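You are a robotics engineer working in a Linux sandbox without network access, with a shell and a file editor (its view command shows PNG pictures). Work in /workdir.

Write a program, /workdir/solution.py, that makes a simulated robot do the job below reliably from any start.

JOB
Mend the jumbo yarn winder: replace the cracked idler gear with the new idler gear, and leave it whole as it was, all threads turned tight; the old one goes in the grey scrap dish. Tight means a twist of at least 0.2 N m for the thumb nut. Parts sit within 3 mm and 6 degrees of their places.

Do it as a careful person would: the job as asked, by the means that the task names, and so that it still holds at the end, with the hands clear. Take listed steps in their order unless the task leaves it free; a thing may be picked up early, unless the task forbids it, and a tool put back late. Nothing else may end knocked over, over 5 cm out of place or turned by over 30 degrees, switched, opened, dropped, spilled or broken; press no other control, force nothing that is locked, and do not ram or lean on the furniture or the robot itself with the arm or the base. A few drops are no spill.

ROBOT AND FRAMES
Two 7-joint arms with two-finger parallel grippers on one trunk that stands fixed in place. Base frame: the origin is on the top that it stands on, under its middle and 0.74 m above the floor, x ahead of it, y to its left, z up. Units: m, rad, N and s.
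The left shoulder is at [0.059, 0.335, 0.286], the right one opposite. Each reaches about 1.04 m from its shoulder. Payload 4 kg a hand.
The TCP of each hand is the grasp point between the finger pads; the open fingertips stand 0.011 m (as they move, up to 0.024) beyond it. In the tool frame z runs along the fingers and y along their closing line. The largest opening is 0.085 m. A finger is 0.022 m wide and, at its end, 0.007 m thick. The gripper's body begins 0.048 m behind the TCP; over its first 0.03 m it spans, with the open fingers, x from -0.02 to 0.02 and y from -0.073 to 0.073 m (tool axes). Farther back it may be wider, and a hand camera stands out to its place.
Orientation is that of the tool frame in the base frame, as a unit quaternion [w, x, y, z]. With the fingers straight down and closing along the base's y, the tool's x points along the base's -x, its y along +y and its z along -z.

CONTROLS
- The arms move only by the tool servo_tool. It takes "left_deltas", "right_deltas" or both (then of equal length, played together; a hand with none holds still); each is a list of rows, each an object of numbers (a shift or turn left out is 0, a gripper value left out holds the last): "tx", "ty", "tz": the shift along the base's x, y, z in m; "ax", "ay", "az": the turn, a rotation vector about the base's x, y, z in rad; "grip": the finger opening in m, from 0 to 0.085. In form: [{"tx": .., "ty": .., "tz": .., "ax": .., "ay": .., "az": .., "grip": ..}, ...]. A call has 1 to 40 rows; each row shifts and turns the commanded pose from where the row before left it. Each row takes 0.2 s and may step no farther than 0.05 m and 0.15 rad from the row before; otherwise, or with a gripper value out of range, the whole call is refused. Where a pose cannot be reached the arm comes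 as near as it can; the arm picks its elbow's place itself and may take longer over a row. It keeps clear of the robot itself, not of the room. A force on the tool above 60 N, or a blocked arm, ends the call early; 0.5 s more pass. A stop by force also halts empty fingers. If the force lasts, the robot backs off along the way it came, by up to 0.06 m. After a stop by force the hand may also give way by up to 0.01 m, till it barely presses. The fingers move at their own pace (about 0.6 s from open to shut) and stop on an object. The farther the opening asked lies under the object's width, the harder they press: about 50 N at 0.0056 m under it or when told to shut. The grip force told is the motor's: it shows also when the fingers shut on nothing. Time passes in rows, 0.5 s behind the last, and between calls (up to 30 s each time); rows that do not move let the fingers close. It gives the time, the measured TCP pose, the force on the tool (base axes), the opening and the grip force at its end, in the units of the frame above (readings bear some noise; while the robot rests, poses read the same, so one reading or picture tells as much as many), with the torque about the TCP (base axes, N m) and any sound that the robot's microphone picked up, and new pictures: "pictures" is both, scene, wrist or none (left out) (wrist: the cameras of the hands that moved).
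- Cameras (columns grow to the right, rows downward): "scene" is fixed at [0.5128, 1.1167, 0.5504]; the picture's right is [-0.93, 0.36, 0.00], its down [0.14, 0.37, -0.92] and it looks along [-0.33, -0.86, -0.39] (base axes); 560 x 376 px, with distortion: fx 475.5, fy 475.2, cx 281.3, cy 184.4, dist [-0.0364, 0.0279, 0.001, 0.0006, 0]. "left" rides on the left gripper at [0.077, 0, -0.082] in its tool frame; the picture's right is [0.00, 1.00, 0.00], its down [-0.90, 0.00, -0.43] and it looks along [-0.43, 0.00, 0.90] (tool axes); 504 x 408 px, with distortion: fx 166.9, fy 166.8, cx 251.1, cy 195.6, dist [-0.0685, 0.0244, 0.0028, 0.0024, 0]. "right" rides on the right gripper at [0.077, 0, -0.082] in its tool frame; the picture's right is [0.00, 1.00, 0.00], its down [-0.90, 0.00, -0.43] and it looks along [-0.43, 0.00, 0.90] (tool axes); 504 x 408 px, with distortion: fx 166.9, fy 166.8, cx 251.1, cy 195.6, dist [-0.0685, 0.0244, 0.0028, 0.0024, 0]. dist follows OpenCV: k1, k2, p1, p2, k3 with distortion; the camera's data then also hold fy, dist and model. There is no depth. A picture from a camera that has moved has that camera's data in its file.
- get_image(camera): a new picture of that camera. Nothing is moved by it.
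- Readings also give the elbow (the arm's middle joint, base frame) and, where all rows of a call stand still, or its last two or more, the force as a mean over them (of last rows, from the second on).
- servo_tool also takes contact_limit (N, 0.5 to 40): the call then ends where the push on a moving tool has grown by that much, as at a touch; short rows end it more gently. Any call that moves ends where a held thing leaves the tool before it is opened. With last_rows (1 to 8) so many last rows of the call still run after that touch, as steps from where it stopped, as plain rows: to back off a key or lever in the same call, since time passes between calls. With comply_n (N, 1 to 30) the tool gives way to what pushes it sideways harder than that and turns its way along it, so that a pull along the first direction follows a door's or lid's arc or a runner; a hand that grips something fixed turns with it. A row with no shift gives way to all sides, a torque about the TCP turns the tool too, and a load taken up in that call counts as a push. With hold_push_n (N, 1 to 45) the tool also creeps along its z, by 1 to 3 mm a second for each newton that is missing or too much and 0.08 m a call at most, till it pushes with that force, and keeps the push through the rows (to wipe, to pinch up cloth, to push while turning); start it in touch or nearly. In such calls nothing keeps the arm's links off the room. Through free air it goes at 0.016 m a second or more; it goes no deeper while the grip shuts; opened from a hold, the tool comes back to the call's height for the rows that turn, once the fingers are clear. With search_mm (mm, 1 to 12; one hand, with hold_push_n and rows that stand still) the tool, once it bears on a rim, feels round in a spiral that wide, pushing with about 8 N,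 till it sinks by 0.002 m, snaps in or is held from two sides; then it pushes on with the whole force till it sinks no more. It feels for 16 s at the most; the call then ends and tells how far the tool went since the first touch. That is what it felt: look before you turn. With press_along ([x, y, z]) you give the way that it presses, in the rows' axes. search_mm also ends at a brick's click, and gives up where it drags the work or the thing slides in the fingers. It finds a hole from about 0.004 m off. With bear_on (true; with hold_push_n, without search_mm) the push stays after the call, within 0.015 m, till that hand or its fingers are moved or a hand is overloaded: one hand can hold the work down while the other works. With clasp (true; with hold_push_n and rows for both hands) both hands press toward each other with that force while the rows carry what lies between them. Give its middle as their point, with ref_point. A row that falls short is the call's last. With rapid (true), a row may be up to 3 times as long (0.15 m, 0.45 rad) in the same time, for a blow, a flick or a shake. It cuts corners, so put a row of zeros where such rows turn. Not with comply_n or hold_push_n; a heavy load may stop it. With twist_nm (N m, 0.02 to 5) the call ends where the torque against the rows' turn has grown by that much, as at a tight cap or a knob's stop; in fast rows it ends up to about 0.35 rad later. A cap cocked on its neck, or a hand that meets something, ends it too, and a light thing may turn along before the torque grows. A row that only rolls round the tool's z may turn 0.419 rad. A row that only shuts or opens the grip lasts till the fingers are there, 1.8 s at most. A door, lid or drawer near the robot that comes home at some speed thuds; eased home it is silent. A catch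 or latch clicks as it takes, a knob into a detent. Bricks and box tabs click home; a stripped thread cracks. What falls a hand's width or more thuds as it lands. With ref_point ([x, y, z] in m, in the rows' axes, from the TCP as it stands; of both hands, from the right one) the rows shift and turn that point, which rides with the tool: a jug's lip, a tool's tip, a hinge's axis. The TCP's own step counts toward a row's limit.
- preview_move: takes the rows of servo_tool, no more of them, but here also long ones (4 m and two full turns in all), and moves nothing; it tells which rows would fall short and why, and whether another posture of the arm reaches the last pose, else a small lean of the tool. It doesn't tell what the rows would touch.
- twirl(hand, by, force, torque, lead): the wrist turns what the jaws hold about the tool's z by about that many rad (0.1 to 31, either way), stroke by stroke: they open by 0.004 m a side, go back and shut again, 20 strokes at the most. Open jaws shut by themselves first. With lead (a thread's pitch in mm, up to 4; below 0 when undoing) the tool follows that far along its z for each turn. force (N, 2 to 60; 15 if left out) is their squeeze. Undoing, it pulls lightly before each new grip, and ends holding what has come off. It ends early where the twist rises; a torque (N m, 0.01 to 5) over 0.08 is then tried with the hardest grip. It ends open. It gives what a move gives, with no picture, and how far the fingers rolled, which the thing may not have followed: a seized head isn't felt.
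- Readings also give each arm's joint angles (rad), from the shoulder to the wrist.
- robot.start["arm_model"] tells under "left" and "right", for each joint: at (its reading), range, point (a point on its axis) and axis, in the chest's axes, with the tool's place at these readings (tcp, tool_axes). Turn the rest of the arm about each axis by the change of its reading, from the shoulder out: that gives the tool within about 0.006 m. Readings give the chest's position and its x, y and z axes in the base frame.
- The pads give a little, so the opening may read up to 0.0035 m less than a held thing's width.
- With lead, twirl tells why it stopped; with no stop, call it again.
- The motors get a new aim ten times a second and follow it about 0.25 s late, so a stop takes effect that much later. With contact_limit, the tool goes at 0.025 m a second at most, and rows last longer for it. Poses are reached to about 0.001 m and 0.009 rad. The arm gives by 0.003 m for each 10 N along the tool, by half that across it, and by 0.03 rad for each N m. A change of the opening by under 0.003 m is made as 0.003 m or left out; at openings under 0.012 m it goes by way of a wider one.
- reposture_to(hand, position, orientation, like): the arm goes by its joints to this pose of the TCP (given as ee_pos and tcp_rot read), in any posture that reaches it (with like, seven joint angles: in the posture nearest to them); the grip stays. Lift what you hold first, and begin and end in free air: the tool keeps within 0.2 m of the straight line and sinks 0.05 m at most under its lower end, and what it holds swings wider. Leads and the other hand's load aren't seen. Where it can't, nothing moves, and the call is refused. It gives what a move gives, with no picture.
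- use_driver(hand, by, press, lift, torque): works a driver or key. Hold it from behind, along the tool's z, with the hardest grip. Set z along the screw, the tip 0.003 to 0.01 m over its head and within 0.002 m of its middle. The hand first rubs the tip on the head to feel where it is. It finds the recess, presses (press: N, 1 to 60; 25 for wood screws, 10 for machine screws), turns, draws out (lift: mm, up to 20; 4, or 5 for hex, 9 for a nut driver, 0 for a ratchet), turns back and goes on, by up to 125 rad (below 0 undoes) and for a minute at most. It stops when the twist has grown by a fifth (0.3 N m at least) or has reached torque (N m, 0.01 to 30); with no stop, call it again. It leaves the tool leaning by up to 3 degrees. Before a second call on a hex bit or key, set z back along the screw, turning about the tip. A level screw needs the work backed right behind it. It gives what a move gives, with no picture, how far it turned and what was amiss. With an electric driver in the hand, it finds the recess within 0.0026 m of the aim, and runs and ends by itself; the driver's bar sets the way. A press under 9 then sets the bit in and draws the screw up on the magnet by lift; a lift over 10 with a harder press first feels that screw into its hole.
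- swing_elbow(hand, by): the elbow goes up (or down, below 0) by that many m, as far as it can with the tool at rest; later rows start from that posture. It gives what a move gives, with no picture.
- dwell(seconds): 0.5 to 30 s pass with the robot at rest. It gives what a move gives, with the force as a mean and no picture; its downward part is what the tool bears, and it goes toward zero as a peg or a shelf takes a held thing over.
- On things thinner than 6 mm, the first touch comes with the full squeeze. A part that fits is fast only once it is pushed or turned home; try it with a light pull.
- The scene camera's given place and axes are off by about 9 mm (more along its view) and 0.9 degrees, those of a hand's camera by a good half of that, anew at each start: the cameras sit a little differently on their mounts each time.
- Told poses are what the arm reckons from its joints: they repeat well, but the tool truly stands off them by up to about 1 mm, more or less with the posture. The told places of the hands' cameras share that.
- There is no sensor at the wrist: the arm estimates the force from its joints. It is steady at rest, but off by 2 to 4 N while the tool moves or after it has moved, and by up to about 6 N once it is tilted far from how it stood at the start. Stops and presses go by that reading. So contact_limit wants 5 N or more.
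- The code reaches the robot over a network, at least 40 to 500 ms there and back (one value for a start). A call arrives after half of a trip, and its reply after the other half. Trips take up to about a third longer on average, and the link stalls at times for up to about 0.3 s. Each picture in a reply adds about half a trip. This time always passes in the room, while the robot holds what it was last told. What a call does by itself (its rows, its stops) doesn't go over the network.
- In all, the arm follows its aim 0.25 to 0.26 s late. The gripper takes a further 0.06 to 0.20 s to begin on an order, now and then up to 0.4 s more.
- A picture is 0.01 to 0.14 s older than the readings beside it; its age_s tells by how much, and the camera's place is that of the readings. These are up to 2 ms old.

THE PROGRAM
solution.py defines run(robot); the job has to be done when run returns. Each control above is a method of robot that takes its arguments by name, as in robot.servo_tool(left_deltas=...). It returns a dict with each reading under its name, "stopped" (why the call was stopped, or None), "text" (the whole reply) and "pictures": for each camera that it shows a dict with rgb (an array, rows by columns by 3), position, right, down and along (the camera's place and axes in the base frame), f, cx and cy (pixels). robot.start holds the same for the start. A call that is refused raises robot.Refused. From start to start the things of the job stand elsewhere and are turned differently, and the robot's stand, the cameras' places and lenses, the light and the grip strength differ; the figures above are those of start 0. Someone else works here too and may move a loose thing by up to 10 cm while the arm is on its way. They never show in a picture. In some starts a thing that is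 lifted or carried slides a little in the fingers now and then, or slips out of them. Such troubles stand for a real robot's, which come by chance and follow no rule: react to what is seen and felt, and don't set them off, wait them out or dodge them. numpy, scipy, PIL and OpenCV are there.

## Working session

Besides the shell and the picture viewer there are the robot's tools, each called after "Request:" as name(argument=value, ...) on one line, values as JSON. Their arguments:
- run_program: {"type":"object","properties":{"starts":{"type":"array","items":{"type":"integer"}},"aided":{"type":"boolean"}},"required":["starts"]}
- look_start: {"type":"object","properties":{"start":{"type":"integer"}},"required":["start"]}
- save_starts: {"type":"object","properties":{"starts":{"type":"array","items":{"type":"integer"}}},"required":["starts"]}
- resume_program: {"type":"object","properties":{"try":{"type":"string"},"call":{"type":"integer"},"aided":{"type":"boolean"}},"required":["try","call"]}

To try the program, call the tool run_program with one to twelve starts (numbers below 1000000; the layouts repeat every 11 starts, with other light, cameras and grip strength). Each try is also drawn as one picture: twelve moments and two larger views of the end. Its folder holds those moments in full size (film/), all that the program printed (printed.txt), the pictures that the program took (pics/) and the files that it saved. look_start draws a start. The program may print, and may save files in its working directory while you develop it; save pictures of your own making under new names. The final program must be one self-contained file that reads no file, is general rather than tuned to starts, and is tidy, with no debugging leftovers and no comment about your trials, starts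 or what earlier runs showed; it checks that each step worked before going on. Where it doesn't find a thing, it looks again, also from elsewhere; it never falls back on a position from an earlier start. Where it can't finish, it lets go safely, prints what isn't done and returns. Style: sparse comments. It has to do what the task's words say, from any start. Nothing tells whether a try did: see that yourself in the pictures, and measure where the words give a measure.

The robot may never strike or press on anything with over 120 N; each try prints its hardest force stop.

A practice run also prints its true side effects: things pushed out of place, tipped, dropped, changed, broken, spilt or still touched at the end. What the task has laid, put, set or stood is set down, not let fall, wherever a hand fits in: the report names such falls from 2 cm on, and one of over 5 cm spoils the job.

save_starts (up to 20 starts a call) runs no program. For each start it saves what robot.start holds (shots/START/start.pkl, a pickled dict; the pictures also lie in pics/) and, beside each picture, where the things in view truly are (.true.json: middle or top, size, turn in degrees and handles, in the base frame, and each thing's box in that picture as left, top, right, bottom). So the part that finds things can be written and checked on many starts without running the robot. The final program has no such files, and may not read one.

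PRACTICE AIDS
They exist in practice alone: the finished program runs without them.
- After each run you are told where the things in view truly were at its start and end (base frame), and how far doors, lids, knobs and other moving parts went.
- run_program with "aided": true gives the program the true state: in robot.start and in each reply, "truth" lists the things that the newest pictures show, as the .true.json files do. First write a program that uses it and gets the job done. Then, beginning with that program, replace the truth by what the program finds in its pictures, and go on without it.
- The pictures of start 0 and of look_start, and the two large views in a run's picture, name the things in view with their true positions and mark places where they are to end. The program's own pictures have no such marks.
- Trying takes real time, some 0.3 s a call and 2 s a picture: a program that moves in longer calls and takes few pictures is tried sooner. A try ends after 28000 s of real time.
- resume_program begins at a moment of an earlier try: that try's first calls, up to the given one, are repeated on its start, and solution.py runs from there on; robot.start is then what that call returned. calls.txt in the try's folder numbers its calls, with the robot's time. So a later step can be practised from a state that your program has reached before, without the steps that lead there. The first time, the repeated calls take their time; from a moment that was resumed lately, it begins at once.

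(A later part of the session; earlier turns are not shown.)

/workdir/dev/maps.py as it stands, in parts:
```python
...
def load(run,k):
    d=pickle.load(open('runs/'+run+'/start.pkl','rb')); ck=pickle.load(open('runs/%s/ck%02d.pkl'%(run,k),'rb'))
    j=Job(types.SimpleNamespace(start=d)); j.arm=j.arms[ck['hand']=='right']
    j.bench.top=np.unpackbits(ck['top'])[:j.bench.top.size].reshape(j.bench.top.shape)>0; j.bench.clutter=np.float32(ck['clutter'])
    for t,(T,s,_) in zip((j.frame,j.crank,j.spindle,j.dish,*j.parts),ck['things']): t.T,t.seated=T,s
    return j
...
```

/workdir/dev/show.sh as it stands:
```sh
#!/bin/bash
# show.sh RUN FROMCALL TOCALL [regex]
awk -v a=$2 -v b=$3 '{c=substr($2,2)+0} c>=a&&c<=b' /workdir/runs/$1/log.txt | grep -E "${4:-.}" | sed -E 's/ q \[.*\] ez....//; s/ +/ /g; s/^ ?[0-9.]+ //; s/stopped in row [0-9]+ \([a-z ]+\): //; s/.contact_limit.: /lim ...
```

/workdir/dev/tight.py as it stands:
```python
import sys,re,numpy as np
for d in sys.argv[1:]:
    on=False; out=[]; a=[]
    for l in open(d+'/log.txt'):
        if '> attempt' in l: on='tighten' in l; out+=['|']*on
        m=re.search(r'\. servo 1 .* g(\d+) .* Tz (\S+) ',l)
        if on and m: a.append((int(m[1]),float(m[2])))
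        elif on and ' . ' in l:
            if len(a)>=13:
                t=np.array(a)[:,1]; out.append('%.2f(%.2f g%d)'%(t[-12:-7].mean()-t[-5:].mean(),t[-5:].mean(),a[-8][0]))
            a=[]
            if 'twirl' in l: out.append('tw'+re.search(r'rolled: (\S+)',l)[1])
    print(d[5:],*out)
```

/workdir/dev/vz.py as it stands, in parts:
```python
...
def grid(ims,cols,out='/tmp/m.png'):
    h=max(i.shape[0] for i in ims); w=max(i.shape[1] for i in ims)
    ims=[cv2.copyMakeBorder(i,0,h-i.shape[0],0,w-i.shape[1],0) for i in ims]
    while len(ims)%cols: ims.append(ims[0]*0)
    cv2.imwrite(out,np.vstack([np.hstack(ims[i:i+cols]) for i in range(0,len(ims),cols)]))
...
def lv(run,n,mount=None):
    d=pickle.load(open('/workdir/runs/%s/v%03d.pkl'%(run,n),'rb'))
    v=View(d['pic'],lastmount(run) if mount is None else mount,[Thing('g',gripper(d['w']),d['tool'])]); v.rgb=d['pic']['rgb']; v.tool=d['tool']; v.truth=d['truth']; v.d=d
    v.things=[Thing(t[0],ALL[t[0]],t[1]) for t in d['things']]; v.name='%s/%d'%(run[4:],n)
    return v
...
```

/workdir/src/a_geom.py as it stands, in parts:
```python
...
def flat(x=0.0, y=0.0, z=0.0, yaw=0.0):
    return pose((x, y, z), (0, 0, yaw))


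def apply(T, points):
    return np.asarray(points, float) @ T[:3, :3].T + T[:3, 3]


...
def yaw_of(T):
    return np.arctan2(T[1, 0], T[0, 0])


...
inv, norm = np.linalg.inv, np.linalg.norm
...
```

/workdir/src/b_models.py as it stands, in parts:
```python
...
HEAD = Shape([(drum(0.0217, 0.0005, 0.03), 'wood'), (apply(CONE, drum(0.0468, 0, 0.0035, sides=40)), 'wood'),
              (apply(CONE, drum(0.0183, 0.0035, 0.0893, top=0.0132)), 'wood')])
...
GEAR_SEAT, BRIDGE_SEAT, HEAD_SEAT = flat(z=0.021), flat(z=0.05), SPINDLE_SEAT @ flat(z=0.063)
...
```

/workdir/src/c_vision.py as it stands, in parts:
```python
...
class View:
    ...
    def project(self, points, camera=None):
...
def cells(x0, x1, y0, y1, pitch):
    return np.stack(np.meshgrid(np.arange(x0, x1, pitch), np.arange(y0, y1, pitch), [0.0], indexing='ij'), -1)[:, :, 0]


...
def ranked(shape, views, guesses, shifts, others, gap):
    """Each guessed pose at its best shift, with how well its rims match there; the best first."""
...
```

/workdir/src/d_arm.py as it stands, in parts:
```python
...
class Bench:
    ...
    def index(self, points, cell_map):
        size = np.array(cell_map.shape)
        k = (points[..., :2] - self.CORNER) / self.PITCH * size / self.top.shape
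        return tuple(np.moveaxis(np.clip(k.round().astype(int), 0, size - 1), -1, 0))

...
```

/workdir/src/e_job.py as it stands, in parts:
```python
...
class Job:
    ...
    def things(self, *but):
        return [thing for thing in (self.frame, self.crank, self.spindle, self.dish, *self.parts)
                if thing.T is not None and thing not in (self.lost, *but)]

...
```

Request:
run_program(starts=[400,401,402,403,404,405,406,407,408,409,410,411], aided=true)

```text
start 400: the program ran to its end; ended at 930 s after 457 calls; force stops 0; side effects: none; picture: runs/042_start400/film.png
truly, at the start (base frame, m): crank wheel middle [0.22, 0.45, 0.054], turned 90.0 degrees; spindle gear middle [0.22, 0.583, 0.05], turned 108.0 degrees; idler gear middle [0.352, 0.373, 0.014], turned 50.0 degrees; gear bridge middle [0.22, 0.561, 0.055], turned 90.0 degrees; winding head middle [0.22, 0.584, 0.125], turned 108.0 degrees; axle cap middle [0.22, 0.45, 0.051], turned 90.0 degrees; thumb nut middle [0.27, 0.537, 0.068], turned 90.0 degrees; thumb nut middle [0.17, 0.537, 0.068], turned 90.0 degrees; cracked idler gear middle [0.218, 0.537, 0.035], turned 90.0 degrees; grey scrap dish top [0.274, 0.214, 0.003], turned -145.0 degrees
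truly, at the end (base frame, m): crank wheel middle [0.22, 0.45, 0.054], turned 90.0 degrees; spindle gear middle [0.22, 0.584, 0.05], turned 107.0 degrees; idler gear middle [0.22, 0.537, 0.035], turned -49.0 degrees; gear bridge middle [0.22, 0.561, 0.055], turned 90.0 degrees; winding head middle [0.22, 0.584, 0.125], turned 107.0 degrees; axle cap middle [0.22, 0.45, 0.051], turned 90.0 degrees; thumb nut middle [0.27, 0.537, 0.068], turned 128.0 degrees; cracked idler gear middle [0.273, 0.216, 0.018], turned 94.0 degrees; grey scrap dish top [0.274, 0.214, 0.003], turned -145.0 degrees; grey scrap dish middle [0.274, 0.214, 0.011], turned -145.0 degrees; folded orange t-shirt middle [0.204, -0.143, 0.052], turned 90.0 degrees; folded orange t-shirt middle [0.202, -0.15, 0.031], turned 91.0 degrees; folded orange t-shirt middle [0.214, -0.144, 0.01], turned 89.0 degrees; winder leaflet middle [-0.151, 0.438, 0.133], turned 99.0 degrees
t 928.7 looks 68

start 401: the program ran to its end; ended at 948 s after 475 calls; force stops 0; side effects: none; picture: runs/042_start401/film.png
truly, at the start (base frame, m): crank wheel middle [0.47, 0.1, 0.054], turned 90.0 degrees; spindle gear middle [0.47, 0.233, 0.05], turned 108.0 degrees; idler gear middle [0.422, -0.06, 0.014], turned 81.0 degrees; gear bridge middle [0.47, 0.211, 0.055], turned 90.0 degrees; winding head middle [0.47, 0.234, 0.125], turned 108.0 degrees; axle cap middle [0.47, 0.1, 0.051], turned 90.0 degrees; thumb nut middle [0.52, 0.187, 0.068], turned 90.0 degrees; thumb nut middle [0.42, 0.187, 0.068], turned 90.0 degrees; cracked idler gear middle [0.468, 0.187, 0.035], turned 90.0 degrees; grey scrap dish top [0.47, -0.19, 0.003], turned 90.0 degrees; grey scrap dish middle [0.47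, -0.19, 0.011], turned 90.0 degrees; winder leaflet middle [0.199, -0.017, 0.133], turned 102.0 degrees
truly, at the end (base frame, m): crank wheel middle [0.47, 0.1, 0.054], turned 90.0 degrees; idler gear middle [0.47, 0.187, 0.035], turned 35.0 degrees; gear bridge middle [0.47, 0.211, 0.055], turned 90.0 degrees; winding head middle [0.47, 0.234, 0.125], turned 106.0 degrees; axle cap middle [0.47, 0.1, 0.051], turned 90.0 degrees; thumb nut middle [0.52, 0.187, 0.068], turned -139.0 degrees; thumb nut middle [0.42, 0.187, 0.068], turned -142.0 degrees; cracked idler gear middle [0.466, -0.182, 0.018], turned 71.0 degrees; grey scrap dish top [0.47, -0.19, 0.003], turned 90.0 degrees; grey scrap dish middle [0.47, -0.19, 0.011], turned 90.0 degrees; winder leaflet middle [0.199, -0.017, 0.133], turned 102.0 degrees; folded orange t-shirt middle [0.454, -0.493, 0.052], turned 90.0 degrees; folded orange t-shirt middle [0.452, -0.5, 0.031], turned 91.0 degrees; folded orange t-shirt middle [0.464, -0.494, 0.01], turned 89.0 degrees
t 946.9 looks 74

start 402: the program ran to its end; ended at 1027 s after 488 calls; force stops 0; side effects: none; picture: runs/042_start402/film.png
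truly, at the start (base frame, m): crank wheel middle [0.22, 0.45, 0.054], turned 90.0 degrees; spindle gear middle [0.22, 0.583, 0.05], turned 108.0 degrees; idler gear middle [0.307, 0.287, 0.014], turned 43.0 degrees; gear bridge middle [0.22, 0.561, 0.055], turned 90.0 degrees; winding head middle [0.22, 0.584, 0.125], turned 108.0 degrees; axle cap middle [0.22, 0.45, 0.051], turned 90.0 degrees; thumb nut middle [0.27, 0.537, 0.068], turned 90.0 degrees; thumb nut middle [0.17, 0.537, 0.068], turned 90.0 degrees; cracked idler gear middle [0.218, 0.537, 0.035], turned 90.0 degrees; grey scrap dish top [0.172, 0.227, 0.003], turned -93.0 degrees; folded orange t-shirt middle [0.204, -0.143, 0.052], turned 90.0 degrees; folded orange t-shirt middle [0.202, -0.15, 0.031], turned 91.0 degrees; folded orange t-shirt middle [0.214, -0.144, 0.01], turned 89.0 degrees; grey scrap dish middle [0.172, 0.227, 0.011], turned -93.0 degrees
truly, at the end (base frame, m): crank wheel middle [0.22, 0.45, 0.054], turned 90.0 degrees; spindle gear middle [0.22, 0.583, 0.05], turned 109.0 degrees; idler gear middle [0.22, 0.536, 0.035], turned -48.0 degrees; gear bridge middle [0.22, 0.561, 0.055], turned 90.0 degrees; winding head middle [0.22, 0.584, 0.125], turned 111.0 degrees; axle cap middle [0.22, 0.45, 0.051], turned 90.0 degrees; thumb nut middle [0.27, 0.537, 0.068], turned -147.0 degrees; thumb nut middle [0.17, 0.537, 0.068], turned 31.0 degrees; cracked idler gear middle [0.176, 0.227, 0.018], turned 80.0 degrees; grey scrap dish top [0.172, 0.227, 0.003], turned -93.0 degrees; grey scrap dish middle [0.172, 0.227, 0.011], turned -93.0 degrees; winder leaflet middle [-0.159, 0.457, 0.133], turned 81.0 degrees; folded orange t-shirt middle [0.204, -0.143, 0.052], turned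 90.0 degrees; folded orange t-shirt middle [0.202, -0.15, 0.031], turned 91.0 degrees; folded orange t-shirt middle [0.214, -0.144, 0.01], turned 89.0 degrees
t 1026.3 looks 75

start 403: the program ran to its end; ended at 918 s after 413 calls; force stops 0; side effects: none; picture: runs/042_start403/film.png
truly, at the start (base frame, m): crank wheel middle [0.47, 0.1, 0.054], turned 90.0 degrees; spindle gear middle [0.47, 0.233, 0.05], turned 108.0 degrees; idler gear middle [0.493, -0.069, 0.014], turned 147.0 degrees; gear bridge middle [0.47, 0.211, 0.055], turned 90.0 degrees; winding head middle [0.47, 0.234, 0.125], turned 108.0 degrees; axle cap middle [0.47, 0.1, 0.051], turned 90.0 degrees; thumb nut middle [0.52, 0.187, 0.068], turned 90.0 degrees; thumb nut middle [0.42, 0.187, 0.068], turned 90.0 degrees; cracked idler gear middle [0.468, 0.187, 0.035], turned 90.0 degrees; grey scrap dish top [0.47, -0.19, 0.003], turned 90.0 degrees; grey scrap dish middle [0.47, -0.19, 0.011], turned 90.0 degrees; winder leaflet middle [0.187, 0.025, 0.133], turned 98.0 degrees
truly, at the end (base frame, m): crank wheel middle [0.47, 0.1, 0.054], turned 90.0 degrees; idler gear middle [0.47, 0.187, 0.035], turned 89.0 degrees; gear bridge middle [0.47, 0.211, 0.055], turned 90.0 degrees; winding head middle [0.47, 0.234, 0.125], turned 107.0 degrees; axle cap middle [0.47, 0.1, 0.051], turned 90.0 degrees; thumb nut middle [0.52, 0.187, 0.068], turned -140.0 degrees; thumb nut middle [0.42, 0.187, 0.068], turned -146.0 degrees; cracked idler gear middle [0.469, -0.188, 0.018], turned 71.0 degrees; grey scrap dish top [0.47, -0.19, 0.003], turned 90.0 degrees; grey scrap dish middle [0.47, -0.19, 0.011], turned 90.0 degrees; winder leaflet middle [0.187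, 0.025, 0.133], turned 98.0 degrees; folded orange t-shirt middle [0.454, -0.493, 0.052], turned 90.0 degrees; folded orange t-shirt middle [0.452, -0.5, 0.031], turned 91.0 degrees; folded orange t-shirt middle [0.464, -0.494, 0.01], turned 89.0 degrees
t 915.5 looks 58

start 404: the program ran to its end; ended at 1239 s after 604 calls; force stops 0; side effects: none; picture: runs/042_start404/film.png
truly, at the start (base frame, m): crank wheel middle [0.22, 0.45, 0.054], turned 90.0 degrees; spindle gear middle [0.22, 0.583, 0.05], turned 108.0 degrees; idler gear middle [0.166, 0.276, 0.014], turned -75.0 degrees; gear bridge middle [0.22, 0.561, 0.055], turned 90.0 degrees; winding head middle [0.22, 0.584, 0.125], turned 108.0 degrees; axle cap middle [0.22, 0.45, 0.051], turned 90.0 degrees; thumb nut middle [0.27, 0.537, 0.068], turned 90.0 degrees; thumb nut middle [0.17, 0.537, 0.068], turned 90.0 degrees; cracked idler gear middle [0.218, 0.537, 0.035], turned 90.0 degrees; grey scrap dish top [0.22, 0.16, 0.003], turned 90.0 degrees
truly, at the end (base frame, m): crank wheel middle [0.22, 0.45, 0.054], turned 90.0 degrees; idler gear middle [0.22, 0.537, 0.035], turned 119.0 degrees; gear bridge middle [0.22, 0.561, 0.055], turned 90.0 degrees; winding head middle [0.22, 0.584, 0.125], turned 102.0 degrees; axle cap middle [0.22, 0.45, 0.051], turned 90.0 degrees; thumb nut middle [0.27, 0.537, 0.068], turned -168.0 degrees; thumb nut middle [0.17, 0.537, 0.068], turned 26.0 degrees; cracked idler gear middle [0.219, 0.161, 0.018], turned 75.0 degrees; grey scrap dish top [0.22, 0.16, 0.003], turned 90.0 degrees; grey scrap dish middle [0.22, 0.16, 0.011], turned 90.0 degrees; folded orange t-shirt middle [0.204, -0.143, 0.052], turned 90.0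 degrees; folded orange t-shirt middle [0.202, -0.15, 0.031], turned 91.0 degrees; folded orange t-shirt middle [0.214, -0.144, 0.01], turned 89.0 degrees
t 1237.2 looks 104

start 405: the program ran to its end; ended at 898 s after 418 calls; force stops 0; side effects: none; picture: runs/042_start405/film.png
truly, at the start (base frame, m): crank wheel middle [0.22, 0.45, 0.054], turned 90.0 degrees; spindle gear middle [0.22, 0.583, 0.05], turned 108.0 degrees; idler gear middle [0.291, 0.29, 0.014], turned -136.0 degrees; gear bridge middle [0.22, 0.561, 0.055], turned 90.0 degrees; winding head middle [0.22, 0.584, 0.125], turned 108.0 degrees; axle cap middle [0.22, 0.45, 0.051], turned 90.0 degrees; thumb nut middle [0.27, 0.537, 0.068], turned 90.0 degrees; thumb nut middle [0.17, 0.537, 0.068], turned 90.0 degrees; cracked idler gear middle [0.218, 0.537, 0.035], turned 90.0 degrees; grey scrap dish top [0.22, 0.16, 0.003], turned 90.0 degrees
truly, at the end (base frame, m): crank wheel middle [0.22, 0.45, 0.054], turned 90.0 degrees; idler gear middle [0.22, 0.537, 0.035], turned 146.0 degrees; gear bridge middle [0.22, 0.561, 0.055], turned 90.0 degrees; winding head middle [0.22, 0.584, 0.125], turned 108.0 degrees; axle cap middle [0.22, 0.45, 0.051], turned 90.0 degrees; thumb nut middle [0.27, 0.537, 0.068], turned -169.0 degrees; thumb nut middle [0.17, 0.537, 0.068], turned -172.0 degrees; cracked idler gear middle [0.219, 0.161, 0.018], turned 76.0 degrees; grey scrap dish top [0.22, 0.16, 0.003], turned 90.0 degrees; grey scrap dish middle [0.22, 0.16, 0.011], turned 90.0 degrees; folded orange t-shirt middle [0.204, -0.143, 0.052], turned 90.0 degrees; folded orange t-shirt middle [0.202, -0.15, 0.031], turned 91.0 degrees; folded orange t-shirt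 middle [0.214, -0.144, 0.01], turned 89.0 degrees; winder leaflet middle [-0.155, 0.395, 0.133], turned 97.0 degrees
t 895.8 looks 58

start 406: the program ran to its end; ended at 928 s after 465 calls; force stops 0; side effects: none; picture: runs/042_start406/film.png
truly, at the start (base frame, m): crank wheel middle [0.47, 0.1, 0.054], turned 90.0 degrees; spindle gear middle [0.47, 0.233, 0.05], turned 108.0 degrees; idler gear middle [0.363, -0.069, 0.014], turned -135.0 degrees; gear bridge middle [0.47, 0.211, 0.055], turned 90.0 degrees; winding head middle [0.47, 0.234, 0.125], turned 108.0 degrees; axle cap middle [0.47, 0.1, 0.051], turned 90.0 degrees; thumb nut middle [0.52, 0.187, 0.068], turned 90.0 degrees; thumb nut middle [0.42, 0.187, 0.068], turned 90.0 degrees; cracked idler gear middle [0.468, 0.187, 0.035], turned 90.0 degrees; grey scrap dish top [0.47, -0.19, 0.003], turned 90.0 degrees; grey scrap dish middle [0.47, -0.19, 0.011], turned 90.0 degrees; winder leaflet middle [0.177, -0.051, 0.133], turned 85.0 degrees
truly, at the end (base frame, m): crank wheel middle [0.47, 0.1, 0.054], turned 90.0 degrees; idler gear middle [0.47, 0.186, 0.035], turned -159.0 degrees; gear bridge middle [0.47, 0.211, 0.055], turned 90.0 degrees; winding head middle [0.47, 0.234, 0.125], turned 105.0 degrees; axle cap middle [0.47, 0.1, 0.051], turned 90.0 degrees; thumb nut middle [0.52, 0.187, 0.068], turned -138.0 degrees; thumb nut middle [0.42, 0.187, 0.068], turned 8.0 degrees; cracked idler gear middle [0.47, -0.189, 0.018], turned 61.0 degrees; grey scrap dish top [0.47, -0.191, 0.003], turned 90.0 degrees; grey scrap dish middle [0.47, -0.191, 0.011], turned 90.0 degrees; winder leaflet middle [0.177, -0.051, 0.133], turned 85.0 degrees;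 folded orange t-shirt middle [0.454, -0.493, 0.052], turned 90.0 degrees; folded orange t-shirt middle [0.452, -0.5, 0.031], turned 91.0 degrees; folded orange t-shirt middle [0.464, -0.494, 0.01], turned 89.0 degrees
t 928.0 looks 72

start 407: the program ran to its end; ended at 260 s after 146 calls; force stops 0; side effects: none; picture: runs/042_start407/film.png
truly, at the start (base frame, m): crank wheel middle [0.22, 0.45, 0.054], turned 90.0 degrees; spindle gear middle [0.22, 0.583, 0.05], turned 108.0 degrees; idler gear middle [0.165, 0.298, 0.014], turned -140.0 degrees; gear bridge middle [0.22, 0.561, 0.055], turned 90.0 degrees; winding head middle [0.22, 0.584, 0.125], turned 108.0 degrees; axle cap middle [0.22, 0.45, 0.051], turned 90.0 degrees; thumb nut middle [0.27, 0.537, 0.068], turned 90.0 degrees; thumb nut middle [0.17, 0.537, 0.068], turned 90.0 degrees; cracked idler gear middle [0.218, 0.537, 0.035], turned 90.0 degrees; grey scrap dish top [0.22, 0.16, 0.003], turned 90.0 degrees
truly, at the end (base frame, m): crank wheel middle [0.22, 0.45, 0.054], turned 90.0 degrees; spindle gear middle [0.22, 0.583, 0.05], turned 112.0 degrees; idler gear middle [0.165, 0.298, 0.014], turned -140.0 degrees; gear bridge middle [0.22, 0.561, 0.055], turned 90.0 degrees; winding head middle [0.22, 0.583, 0.125], turned 112.0 degrees; axle cap middle [0.22, 0.45, 0.051], turned 90.0 degrees; thumb nut middle [0.27, 0.537, 0.068], turned 90.0 degrees; thumb nut middle [0.17, 0.537, 0.068], turned 90.0 degrees; cracked idler gear middle [0.219, 0.537, 0.035], turned 85.0 degrees; grey scrap dish top [0.22, 0.16, 0.003], turned 90.0 degrees
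Stopped because the hand does not get at the winding head. Not done: take off the winding head; measure the winder; take off a thumb nut; take off a thumb nut; take off the gear bridge; put the cracked gear in the dish; put on the new gear; put back the gear bridge; put back a thumb nut; put back a thumb nut; tighten a thumb nut; tighten a thumb nut; put back the winding head; check the result
t 259.5 looks 24

start 408: the program ran to its end; ended at 915 s after 445 calls; force stops 0; side effects: none; picture: runs/042_start408/film.png
truly, at the start (base frame, m): crank wheel middle [0.198, -0.368, 0.054], turned -45.0 degrees; spindle gear middle [0.292, -0.462, 0.05], turned -27.0 degrees; idler gear middle [0.43, -0.353, 0.014], turned 147.0 degrees; gear bridge middle [0.277, -0.446, 0.055], turned -45.0 degrees; winding head middle [0.293, -0.462, 0.125], turned -27.0 degrees; axle cap middle [0.198, -0.368, 0.051], turned -45.0 degrees; thumb nut middle [0.224, -0.464, 0.068], turned -45.0 degrees; thumb nut middle [0.295, -0.393, 0.068], turned -45.0 degrees; cracked idler gear middle [0.261, -0.428, 0.035], turned -45.0 degrees; grey scrap dish top [0.11, -0.169, 0.003], turned 128.0 degrees; winder leaflet middle [0.379, 0.018, 0.133], turned -38.0 degrees
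truly, at the end (base frame, m): crank wheel middle [0.198, -0.368, 0.054], turned -45.0 degrees; spindle gear middle [0.292, -0.462, 0.05], turned -27.0 degrees; idler gear middle [0.259, -0.429, 0.035], turned 94.0 degrees; gear bridge middle [0.276, -0.446, 0.055], turned -45.0 degrees; winding head middle [0.293, -0.462, 0.125], turned -27.0 degrees; axle cap middle [0.198, -0.368, 0.051], turned -45.0 degrees; thumb nut middle [0.224, -0.464, 0.068], turned 85.0 degrees; thumb nut middle [0.295, -0.393, 0.068], turned 88.0 degrees; cracked idler gear middle [0.109, -0.166, 0.018], turned 55.0 degrees; grey scrap dish top [0.11, -0.169, 0.003], turned 128.0 degrees; grey scrap dish middle [0.11, -0.169, 0.011], turned 128.0 degrees; winder leaflet middle [0.379, 0.018, 0.133], turned -38.0 degrees; folded orange t-shirt middle [-0.21, 0.063, 0.052], turned -45.0 degrees; folded orange t-shirt middle [-0.213, 0.069, 0.031], turned -44.0 degrees; folded orange t-shirt middle [-0.218, 0.056, 0.01], turned -46.0 degrees
t 913.9 looks 67

start 409: the program ran to its end; ended at 933 s after 422 calls; force stops 0; side effects: none; picture: runs/042_start409/film.png
truly, at the start (base frame, m): crank wheel middle [0.22, 0.45, 0.054], turned 90.0 degrees; spindle gear middle [0.22, 0.583, 0.05], turned 108.0 degrees; idler gear middle [0.332, 0.287, 0.014], turned -119.0 degrees; gear bridge middle [0.22, 0.561, 0.055], turned 90.0 degrees; winding head middle [0.22, 0.584, 0.125], turned 108.0 degrees; axle cap middle [0.22, 0.45, 0.051], turned 90.0 degrees; thumb nut middle [0.27, 0.537, 0.068], turned 90.0 degrees; thumb nut middle [0.17, 0.537, 0.068], turned 90.0 degrees; cracked idler gear middle [0.218, 0.537, 0.035], turned 90.0 degrees; grey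 scrap dish top [0.202, 0.264, 0.003], turned 173.0 degrees; folded orange t-shirt middle [0.204, -0.143, 0.052], turned 90.0 degrees; folded orange t-shirt middle [0.202, -0.15, 0.031], turned 91.0 degrees; grey scrap dish middle [0.202, 0.264, 0.011], turned 173.0 degrees; folded orange t-shirt middle [0.214, -0.144, 0.01], turned 89.0 degrees
truly, at the end (base frame, m): crank wheel middle [0.22, 0.45, 0.054], turned 90.0 degrees; spindle gear middle [0.22, 0.583, 0.05], turned 108.0 degrees; idler gear middle [0.22, 0.537, 0.035], turned 144.0 degrees; gear bridge middle [0.22, 0.561, 0.055], turned 90.0 degrees; winding head middle [0.22, 0.584, 0.125], turned 109.0 degrees; axle cap middle [0.22, 0.45, 0.051], turned 90.0 degrees; thumb nut middle [0.27, 0.537, 0.068], turned -142.0 degrees; thumb nut middle [0.17, 0.537, 0.068], turned -129.0 degrees; cracked idler gear middle [0.206, 0.264, 0.018], turned 98.0 degrees; grey scrap dish top [0.202, 0.264, 0.003], turned 173.0 degrees; grey scrap dish middle [0.202, 0.264, 0.011], turned 173.0 degrees; winder leaflet middle [-0.139, 0.387, 0.133], turned 95.0 degrees; folded orange t-shirt middle [0.204, -0.143, 0.052], turned 90.0 degrees
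t 931.4 looks 58

start 410: the program ran to its end; ended at 827 s after 413 calls; force stops 0; side effects: none; picture: runs/042_start410/film.png
truly, at the start (base frame, m): crank wheel middle [0.47, 0.1, 0.054], turned 90.0 degrees; spindle gear middle [0.47, 0.233, 0.05], turned 108.0 degrees; idler gear middle [0.353, -0.029, 0.014], turned 66.0 degrees; gear bridge middle [0.47, 0.211, 0.055], turned 90.0 degrees; winding head middle [0.47, 0.234, 0.125], turned 108.0 degrees; axle cap middle [0.47, 0.1, 0.051], turned 90.0 degrees; thumb nut middle [0.52, 0.187, 0.068], turned 90.0 degrees; thumb nut middle [0.42, 0.187, 0.068], turned 90.0 degrees; cracked idler gear middle [0.468, 0.187, 0.035], turned 90.0 degrees; grey scrap dish top [0.47, -0.19, 0.003], turned 90.0 degrees; grey scrap dish middle [0.47, -0.19, 0.011], turned 90.0 degrees; winder leaflet middle [0.159, -0.019, 0.133], turned 90.0 degrees
truly, at the end (base frame, m): crank wheel middle [0.47, 0.1, 0.054], turned 90.0 degrees; spindle gear middle [0.47, 0.233, 0.05], turned 108.0 degrees; idler gear middle [0.47, 0.187, 0.035], turned 34.0 degrees; gear bridge middle [0.47, 0.211, 0.055], turned 90.0 degrees; winding head middle [0.47, 0.234, 0.125], turned 108.0 degrees; axle cap middle [0.47, 0.1, 0.051], turned 90.0 degrees; thumb nut middle [0.52, 0.187, 0.068], turned 174.0 degrees; cracked idler gear middle [0.469, -0.19, 0.018], turned 71.0 degrees; grey scrap dish top [0.47, -0.19, 0.003], turned 90.0 degrees; grey scrap dish middle [0.47, -0.19, 0.011], turned 90.0 degrees; winder leaflet middle [0.159, -0.019, 0.133], turned 90.0 degrees; folded orange t-shirt middle [0.454, -0.493, 0.052], turned 90.0 degrees; folded orange t-shirt middle [0.452, -0.5, 0.031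], turned 91.0 degrees; folded orange t-shirt middle [0.464, -0.494, 0.01], turned 89.0 degrees
t 826.1 looks 58

start 411: the program ran to its end; ended at 914 s after 427 calls; force stops 0; side effects: none; picture: runs/042_start411/film.png
truly, at the start (base frame, m): crank wheel middle [0.22, 0.45, 0.054], turned 90.0 degrees; idler gear middle [0.352, 0.373, 0.014], turned 50.0 degrees; gear bridge middle [0.22, 0.561, 0.055], turned 90.0 degrees; winding head middle [0.22, 0.584, 0.125], turned 108.0 degrees; axle cap middle [0.22, 0.45, 0.051], turned 90.0 degrees; thumb nut middle [0.27, 0.537, 0.068], turned 90.0 degrees; thumb nut middle [0.17, 0.537, 0.068], turned 90.0 degrees; cracked idler gear middle [0.218, 0.537, 0.035], turned 90.0 degrees; grey scrap dish top [0.274, 0.214, 0.003], turned -145.0 degrees; folded orange t-shirt middle [0.204, -0.143, 0.052], turned 90.0 degrees; folded orange t-shirt middle [0.202, -0.15, 0.031], turned 91.0 degrees
truly, at the end (base frame, m): crank wheel middle [0.22, 0.45, 0.054], turned 90.0 degrees; idler gear middle [0.22, 0.537, 0.035], turned -48.0 degrees; gear bridge middle [0.22, 0.561, 0.055], turned 90.0 degrees; winding head middle [0.22, 0.584, 0.125], turned 107.0 degrees; axle cap middle [0.22, 0.45, 0.051], turned 90.0 degrees; thumb nut middle [0.27, 0.537, 0.068], turned -12.0 degrees; thumb nut middle [0.17, 0.537, 0.068], turned 119.0 degrees; cracked idler gear middle [0.273, 0.215, 0.018], turned 94.0 degrees; grey scrap dish top [0.274, 0.214, 0.003], turned -145.0 degrees; grey scrap dish middle [0.274, 0.214, 0.011], turned -145.0 degrees; folded orange t-shirt middle [0.204, -0.143, 0.052], turned 90.0 degrees; folded orange t-shirt middle [0.202, -0.15, 0.031], turned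 91.0 degrees; folded orange t-shirt middle [0.214, -0.144, 0.01], turned 89.0 degrees; winder leaflet middle [-0.151, 0.438, 0.133], turned 99.0 degrees
t 912.0 looks 58
```

```bash
cd /workdir; dev/py dev/rec2.py runs/042* | cut -c1-600; dev/py dev/tight.py runs/042*; dev/show.sh 042_start407 14 45 | grep -v "search\|sightings" | cut -c1-190 | head -80
```

```text
== 042_start400 
  c295 SLIP (243.1 735.1 42.7 y87.8 t0.6) | c296!! gets_to Anew()
== 042_start401 retry | retry | retry | retry | retry | c247!! insert Anew() | retry | retry | retry | retry
== 042_start402 slid | slid | c227!! aim_at_seat Anew() | slid | c416!! confirm Anew()
== 042_start403 
== 042_start404 c203!! fetch Anew() | 
  c223 SLIP (299.7 357.0 82.4 y-93.5 t0.4) | c224!! gets_to Anew() | retry | retry | retry | retry | retry | retry | retry | retry | c492!! insert Anew() | retry | retry | retry | retry | retry | retry | retry | retry | c553!! insert Anew() | slid
== 042_start405 
== 042_start406 
  c182 SLIP (470.4 -131.8 74.4 y-106.8 t0.2) | c183!! gets_to Anew() | retry | retry | retry | retry
== 042_start407 c60!! pick Hemmed('the hand does not get at the winding head') | make_way winding head  | c102!! pick Hemmed('the hand does not get at the winding head') | make_way winding head  | c144!! pick Hemmed('the hand does not get at the winding head') | make_way winding head  | c144!! make_way Hemmed('the hand does not get at the winding head')
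== 042_start408 slid | c227!! aim_at_seat Anew() | slid | slid | slid
== 042_start409 
== 042_start410 
== 042_start411 
042_start400 | 0.31(0.04 g41) | 0.27(-0.03 g41)
042_start401 | 0.39(-0.08 g37) | 0.33(-0.02 g37)
042_start402 | 0.31(0.04 g50) | 0.27(0.00 g50)
042_start403 | 0.28(0.01 g48) | 0.37(0.04 g47)
042_start404 | 0.35(0.11 g46) | 0.41(0.03 g46)
042_start405 | 0.32(-0.13 g45) | 0.31(-0.04 g45)
042_start406 | 0.38(-0.10 g44) | 0.22(-0.04 g44)
042_start407
042_start408 | 0.29(-0.03 g44) | 0.31(-0.06 g44)
042_start409 | 0.29(-0.10 g44) | 0.31(-0.08 g44)
042_start410 | 0.23(0.21 g38) | 0.30(0.10 g39)
042_start411 | 0.32(0.07 g50) | 0.24(0.04 g50)
c14 . servo 4 (252.6 588.6 230.2 y10.7 t0.2) w85.1 g0 F [-0.6, 0.8, 1.0] Tz 0.14 
c14 < gets_to True 
c15 look 4 (252.7 588.2 230.1 y10.8 t0.0)
c15 < look_down v4 
c15 > look_down [0.2199 0.5828 0. ] 0.23 0.8 0.11 
c15 > gets_to (212.7 615.0 230.0 y102.5 t0.0) 0.085 
c16 . servo 14 (218.8 611.5 230.5 y89.5 t0.1) w85.1 g0 F [-0.1, -0.2, 0.7] Tz -0.05 
c17 . servo 4 (213.1 615.5 230.3 y102.3 t0.1) w85.1 g0 F [-0.4, 0.9, 0.2] Tz -0.03 
c17 < gets_to True 
c18 look 5 (213.5 615.5 230.3 y102.3 t0.1)
c18 < look_down v5 
c18 > calibrate [v0,v1,v2,v3,v4,..] 
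c18 fit frame [v0,v1,v2,v3,v4,..] (219.9 536.2 0.0 y90.0 t0.0) -> (219.9 536.1 0.0 y90.1 t0.0) share 0.89 mount [ 5.2 -1.4 -0.5 -10.4 0.9 0.2]
c18 > phase winding head [v0,v1,v2,v3,v4,..] 
c18 fit winding head [v0,v1,v2,v3,v4,..] (218.8 582.0 63.0 y-66.3 t0.0) -> (219.2 582.0 63.0 y-63.0 t0.0) share 0.33 TRUE d=[-0.4 -3. -0.5] y108 t0 
c18 > attempt put_aside winding head 
c18 # step 1 call 18
c18 > put_aside winding head 
c18 > pick winding head 
c18 > plan_grasp winding head [] 
c18 < plan_grasp [(15.5 0.0 87.0 y180.0 t0.0),0.0325] 
c18 > gets_to (226.9 568.9 215.0 y117.0 t0.0) 0.0585 
c19 . servo 7 (227.3 569.0 215.6 y117.0 t0.3) w58.5 g0 F [-1.6, 1.0, 1.4] Tz 0.09 
c19 < gets_to True 
c19 > confirm winding head 
c20 look 6 (227.2 569.3 215.7 y117.1 t0.1)
c20 > is_there winding head [v6] 
c20 fit winding head [v6] (219.8 582.7 63.0 y-63.0 t0.0) -> (219.8 582.7 63.0 y-61.2 t0.0) share 0.33 TRUE d=[ 0.3 -2.2 -0.5] y108 t0 
c20 < is_there False 
c20 > keep_track v6 winding head 
c21 . servo 1 (227.3 569.2 190.6 y117.0 t0.3) w58.5 g0 F [-0.8, 1.1, 1.6] Tz 0.03 
c21 > ease (226.9 568.9 150.0 y117.0 t0.0) 
c22 . servo 11 {lim8} (227.5 569.4 150.6 y117.0 t0.3) w58.5 g0 F [-0.1, 0.2, 1.6] Tz 0.14 
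c22 < ease 0.000998 
c23 . servo 1 (227.7 568.9 150.8 y117.0 t0.2) w0.0 g28 F [0.2, -1.3, 1.3] Tz 0.12 
c24 . servo 1 (227.5 569.6 151.0 y116.9 t0.2) w58.5 g0 F [-0.8, 1.0, 1.2] Tz -0.04 
c25 . servo 7 (226.7 569.4 215.8 y117.1 t0.3) w58.5 g0 F [-0.7, 1.1, 0.2] Tz -0.21 
c25 > plan_grasp winding head [(226.9 568.9 150.0 y117.0 t0.0)] 
c25 < plan_grasp [(15.5 0.0 87.0 y180.0 t0.0),0.0325] 
c25 > gets_to (226.9 568.9 215.0 y117.0 t0.0) 0.0585 
c26 . servo 5 (226.6 568.6 215.1 y117.0 t0.2) w58.5 g0 F [-0.1, 1.2, 0.4] Tz 0.17 
c26 < gets_to True 
c26 > confirm winding head 
c27 look 7 (226.8 569.0 215.1 y117.0 t0.2)
c27 > is_there winding head [v7] 
c27 fit winding head [v7] (219.8 582.7 63.0 y-63.0 t0.0) -> (219.7 582.8 63.0 y-62.4 t0.0) share 0.42 TRUE d=[ 0.2 -1.2 -0.5] y110 t0 
c27 < is_there True 
c27 > keep_track v7 winding head 
c28 . servo 1 (226.9 569.3 189.7 y117.7 t0.0) w58.5 g0 F [-0.7, 0.7, 0.9] Tz 0.15 
c28 > ease (226.9 569.0 150.0 y117.6 t0.0) 
c29 . servo 10 {lim8} (226.8 569.3 150.3 y117.7 t0.0) w58.5 g0 F [-0.8, 0.5, 2.5] Tz 0.09 
c29 < ease 0.0004204 
c30 . servo 1 (226.8 568.7 150.8 y117.7 t0.1) w0.0 g28 F [0.4, -1.8, 3.2] Tz 0.03 
c31 . servo 1 (227.1 569.4 150.0 y117.7 t0.1) w58.8 g0 F [0.2, 1.0, 1.1] Tz 0.03 
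c32 . servo 7 (226.7 569.4 215.4 y117.7 t0.1) w58.8 g0 F [-0.1, -0.1, -0.1] Tz -0.23 
c32 > plan_grasp winding head [(226.9 568.9 150.0 y117.0 t0.0),(226.9 568.9 150.0 y117.0 t0.0)] 
c32 < plan_grasp [(15.5 0.0 87.0 y180.0 t0.0),0.0325] 
c32 > gets_to (226.9 569.0 215.0 y117.6 t0.0) 0.0585 
c33 . servo 5 (227.5 569.7 215.3 y117.7 t0.1) w58.8 g0 F [0.9, 0.9, 1.0] Tz 0.04 
c33 < gets_to True 
c33 > confirm winding head 
c34 look 8 (226.8 569.2 215.1 y117.8 t0.2)
c34 > is_there winding head [v8] 
c34 fit winding head [v8] (219.7 582.8 63.0 y-62.4 t0.0) -> (219.7 582.8 63.0 y-64.4 t0.0) share 0.40 TRUE d=[ 0.2 -1.2 -0.5] y114 t0 
c34 < is_there True 
c34 > keep_track v8 winding head 
c35 . servo 1 (226.3 568.9 190.0 y115.7 t0.0) w58.8 g0 F [0.3, 1.4, 1.4] Tz 0.05 
c35 > ease (226.4 568.8 150.0 y115.6 t0.0) 
c36 . servo 11 {lim8} (226.6 569.2 150.7 y115.7 t0.1) w58.8 g0 F [-0.9, 2.0, 1.6] Tz 0.2 
c36 < ease 0.0008302 
c37 . servo 1 (226.7 568.7 150.8 y115.7 t0.1) w0.0 g28 F [-0.2, 0.1, 2.1] Tz 0.13 
c38 . servo 1 (226.7 569.3 151.1 y115.7 t0.1) w58.5 g0 F [-1.7, 0.6, 0.7] Tz 0.04 
c39 . servo 7 (226.6 569.1 215.8 y115.7 t0.1) w58.5 g0 F [-1.8, 0.8, -0.7] Tz -0.09 
c39 > plan_grasp winding head [(226.9 568.9 150.0 y117.0 t0.0),(226.9 568.9 150.0 y117.0 t0.0),(226.9 569.0 150.0 y117.6 t0.0)] 
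c39 < plan_grasp [(15.5 0.0 87.0 y180.0 t0.0),0.0325] 
c39 > gets_to (226.4 568.8 215.0 y115.6 t0.0) 0.0585 
c40 . servo 5 (226.1 568.3 215.2 y115.7 t0.1) w58.5 g0 F [0.6, 1.4, 2.3] Tz 0.12 
c40 < gets_to True 
c40 > confirm winding head 
c41 look 9 (226.5 568.8 214.7 y115.8 t0.1)
```

```bash
cd /workdir && cat dev/vz.py; cat > dev/t1.py <<'E'
from maps import *
run='042_start407'; j=load(run,1); V=[lv(run,n) for n in range(6)]
ims=[]
for v in V:
    im=pickle.load(open('runs/%s/v%03d.pkl'%(run,V.index(v)),'rb'))['pic']['rgb'][...,::-1]
    c=v.project(apply(j.head.T,[(0,0,.06)]))[0].astype(int); im=cv2.copyMakeBorder(im,80,80,80,80,0)[c[1]:c[1]+160,c[0]:c[0]+160]
    p=cv2.copyMakeBorder(np.uint8(v.paint['wood']*255),80,80,80,80,0)[c[1]:c[1]+160,c[0]:c[0]+160]
    ims.append(cv2.resize(np.vstack([im,np.dstack([p]*3)]),None,fx=1.6,fy=1.6))
grid(ims,6)
E
dev/py dev/t1.py
```

```text
import pickle,sys,time,glob,os
sys.path.insert(0,'/workdir/dev')
for f in sorted(glob.glob('/workdir/src/[a-z]_*.py')): exec(compile(open(f).read(),f,'exec'))
def toolT(p,q): return pose(p,Rotation.from_quat(np.roll(q,-1)).as_rotvec())
def startviews(s):
    d=pickle.load(open(f'/workdir/shots/{s}/start.pkl','rb')); V={}
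    for c,p in d['pictures'].items():
        V[c]=View(p,np.zeros(6),[] if c=='scene' else [Thing('g',gripper(.085),toolT(d[c+'_ee_pos'],d[c+'_tcp_rot']))]); V[c].rgb=p['rgb']
    return d,V
def loadv(f,mount):
    d=pickle.load(open('/workdir/runs/'+f+'.pkl','rb')); T=np.eye(4); T[:3,:3]=d['R']; T[:3,3]=d['p']
    v=View(d['pic'],mount,[Thing('g',gripper(d['w']),T)]); v.rgb=d['pic']['rgb']; v.tool=T; v.name=f; v.truth=d['truth']; return v
def overlay(v,things,others=(),sc=3,crop=None,hand=False,around=None,label=None):
    im=cv2.resize(v.rgb[:,:,::-1],None,fx=sc,fy=sc,interpolation=cv2.INTER_CUBIC)
    def dot(uv,c):
        for p in uv:
            if np.abs(p).max()<2000: cv2.circle(im,tuple(np.round(((p+.5)*sc-.5)*16).astype(int).tolist()),14,c,-1,cv2.LINE_AA,4)
    for t in things:
        P,n,_=v.outline(t.shape,t.T,[o for o in list(things)+list(others) if o is not t])
        if len(P): dot(v.project(apply(t.T,P)),(255,0,255))
    for b in v.blockers if hand else []:
        P,_,_=b.shape.silhouette(apply(inv(b.T),v.camera()[:3,3]),.002); dot(v.project(apply(b.T,P)),(255,255,0))
    if around:
        c=v.project(apply(things[0].T,things[0].shape.corners.mean(0))); c=np.clip(c,around,v.size-around).astype(int); crop=(c[0]-around,c[1]-around,c[0]+around,c[1]+around)
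    if crop: im=im[int(crop[1]*sc):int(crop[3]*sc),int(crop[0]*sc):int(crop[2]*sc)].copy()
    if label: cv2.putText(im,label,(3,13),0,.45,(0,255,255),1)
    return im
def grid(ims,cols,out='/tmp/m.png'):
    h=max(i.shape[0] for i in ims); w=max(i.shape[1] for i in ims)
    ims=[cv2.copyMakeBorder(i,0,h-i.shape[0],0,w-i.shape[1],0) for i in ims]
    while len(ims)%cols: ims.append(ims[0]*0)
    cv2.imwrite(out,np.vstack([np.hstack(ims[i:i+cols]) for i in range(0,len(ims),cols)]))
PARTS={p.name:p for p in (winding_head(),thumb_nut(flat()),gear_bridge(),idler_gear('cracked gear','yellow'),idler_gear('new gear','green'))}
OLD_GEAR,NEW_GEAR=PARTS['cracked gear'].shape,PARTS['new gear'].shape
NAMES={'cracked gear':'cracked idler gear','new gear':'idler gear'}
ALL={'frame':FRAME,'crank':CRANK,'spindle':SPINDLE,'scrap dish':DISH,'winding head':HEAD,'thumb nut':NUT,'gear bridge':BRIDGE,'cracked gear':OLD_GEAR,'new gear':NEW_GEAR}
def lastmount(run):
    return pickle.load(open(sorted(glob.glob('/workdir/runs/%s/v*.pkl'%run))[-1],'rb'))['mount']
def lv(run,n,mount=None):
    d=pickle.load(open('/workdir/runs/%s/v%03d.pkl'%(run,n),'rb'))
    v=View(d['pic'],lastmount(run) if mount is None else mount,[Thing('g',gripper(d['w']),d['tool'])]); v.rgb=d['pic']['rgb']; v.tool=d['tool']; v.truth=d['truth']; v.d=d
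    v.things=[Thing(t[0],ALL[t[0]],t[1]) for t in d['things']]; v.name='%s/%d'%(run[4:],n)
    return v
def true_of(v,name,near):
    c=[x for x in v.truth if x['name']==name and 'centre' in x]
    return min(c,key=lambda x:norm(np.array(x['centre'])-near)) if c else None
```

View /tmp/m.png

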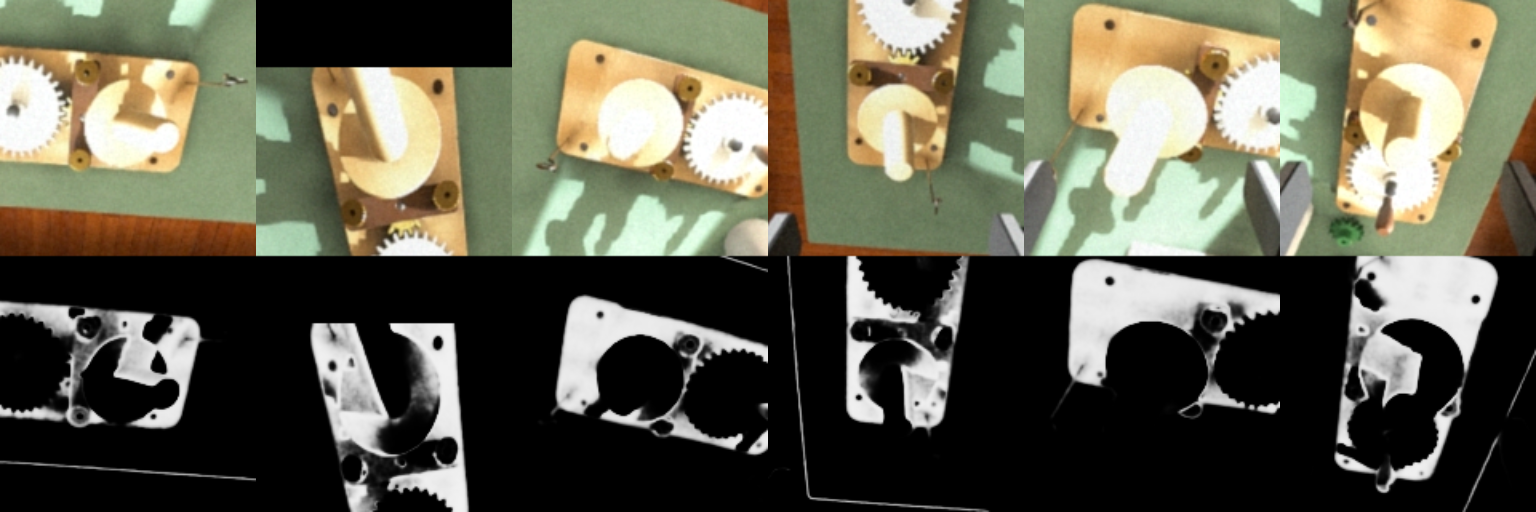

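```bash
cd /workdir && ls dev; cat > dev/t2.py <<'E'
from maps import *
from multiprocessing import Pool
def one(run):
    j=load(run,1); V=[lv(run,n) for n in range(6)]; out=run.ljust(14)
    seat=j.frame.T@HEAD_SEAT; w0=[v.paint['wood'] for v in V]
    for mode in (0,1,2):
        for v,w in zip(V,w0):
            r=cv2.GaussianBlur(v.rgb.astype(np.float32),(0,0),.7)[...,0]
            v.paint['wood']=w if mode==0 else np.maximum(w,np.clip((r-225)/10,0,1)*(1 if mode==1 else .7))
        R=ranked(HEAD,V,[seat@flat(yaw=y) for y in np.linspace(-np.pi,np.pi,64,endpoint=False)],cells(-.001,.00101,-.001,.00101,.0005).reshape(-1,3),j.things(j.head),1.5)
        e=[abs(np.degrees(yaw_of(inv(seat)@T))) for s,T in R]
        out+=' | %3.0f %.2f/%.2f'%(e[0],max(s for (s,T),a in zip(R,e) if a<10),max(s for (s,T),a in zip(R,e) if a>25))
    return out+' max %d'%np.percentile(V[0].rgb[...,0],99.5)
cv2.setNumThreads(1)
with Pool(2) as p: print('\n'.join(p.map(one,[r[5:] for r in sys.argv[1:]],1)))
E
dev/py dev/t2.py runs/042* runs/040* runs/037*
```

```text
_e.py
anytest.py
base.py
build.sh
carry.py
dish.py
ed.py
elbow.py
exp1.py
exp2.py
exp3.py
exp4.py
geo.py
geofit.py
hooks.py
kin.py
loc.py
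m2.py
m3.py
maps.py
models0.py
mont.py
mounts.pkl
moved.py
odd.py
offjob.py
py
qplot.py
rec.py
rec2.py
refit.py
resume.py
show.sh
src_022
src_025
src_027
src_029
src_032
t1.py
tight.py
track.py
truth.py
vz.py
042_start400   |   0 0.44/0.38 |   0 0.43/0.38 |   0 0.43/0.38 max 242
042_start401   |   6 0.39/0.36 |   6 0.37/0.33 |   6 0.38/0.34 max 252
042_start402   |   6 0.43/0.38 |   6 0.43/0.38 |   6 0.43/0.38 max 247
042_start403   |   0 0.47/0.38 |   0 0.47/0.38 |   0 0.47/0.38 max 243
042_start404   |   0 0.43/0.39 |   0 0.43/0.39 |   0 0.43/0.39 max 229
042_start405   |   0 0.46/0.43 |   6 0.42/0.37 |   0 0.40/0.36 max 255
042_start406   |   0 0.47/0.38 |   0 0.47/0.38 |   0 0.47/0.38 max 255
042_start407   | 174 0.06/0.11 |   6 0.44/0.38 |   6 0.32/0.29 max 255
042_start408   |   0 0.40/0.35 |   0 0.40/0.36 |   0 0.41/0.36 max 255
042_start409   |   0 0.43/0.38 |   0 0.43/0.39 |   0 0.42/0.37 max 255
042_start410   |   0 0.48/0.38 |   0 0.48/0.38 |   0 0.48/0.38 max 254
042_start411   |   0 0.42/0.37 |   0 0.42/0.37 |   0 0.41/0.36 max 255
040_start200   |   6 0.47/0.46 |   6 0.46/0.40 |   6 0.43/0.39 max 249
040_start204   |   6 0.40/0.36 |   0 0.46/0.41 |   0 0.40/0.36 max 255
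040_start211   |   6 0.48/0.40 |   6 0.44/0.40 |   6 0.44/0.39 max 255
040_start212   |   0 0.40/0.34 |   0 0.40/0.34 |   0 0.40/0.34 max 250
040_start311   |   0 0.41/0.35 |   0 0.47/0.36 |   0 0.46/0.36 max 249
040_start50    |   0 0.47/0.41 |   0 0.46/0.40 |   0 0.46/0.40 max 245
037_start133   |   6 0.42/0.38 |   0 0.43/0.39 |   0 0.41/0.37 max 244
037_start141   |   0 0.37/0.35 |   0 0.37/0.35 |   0 0.37/0.35 max 235
037_start16    |   0 0.46/0.36 |   0 0.46/0.36 |   0 0.46/0.36 max 230
037_start200   |   0 0.47/0.45 |   0 0.46/0.40 |   0 0.43/0.38 max 249
037_start210   |   0 0.45/0.40 |   0 0.44/0.39 |   0 0.44/0.39 max 255
037_start212   |   0 0.39/0.32 |   0 0.39/0.32 |   0 0.39/0.32 max 250
037_start216   |   0 0.44/0.39 |   0 0.47/0.40 |   0 0.41/0.36 max 255
037_start37    |   6 0.44/0.40 |   6 0.45/0.40 |   6 0.44/0.39 max 255
```

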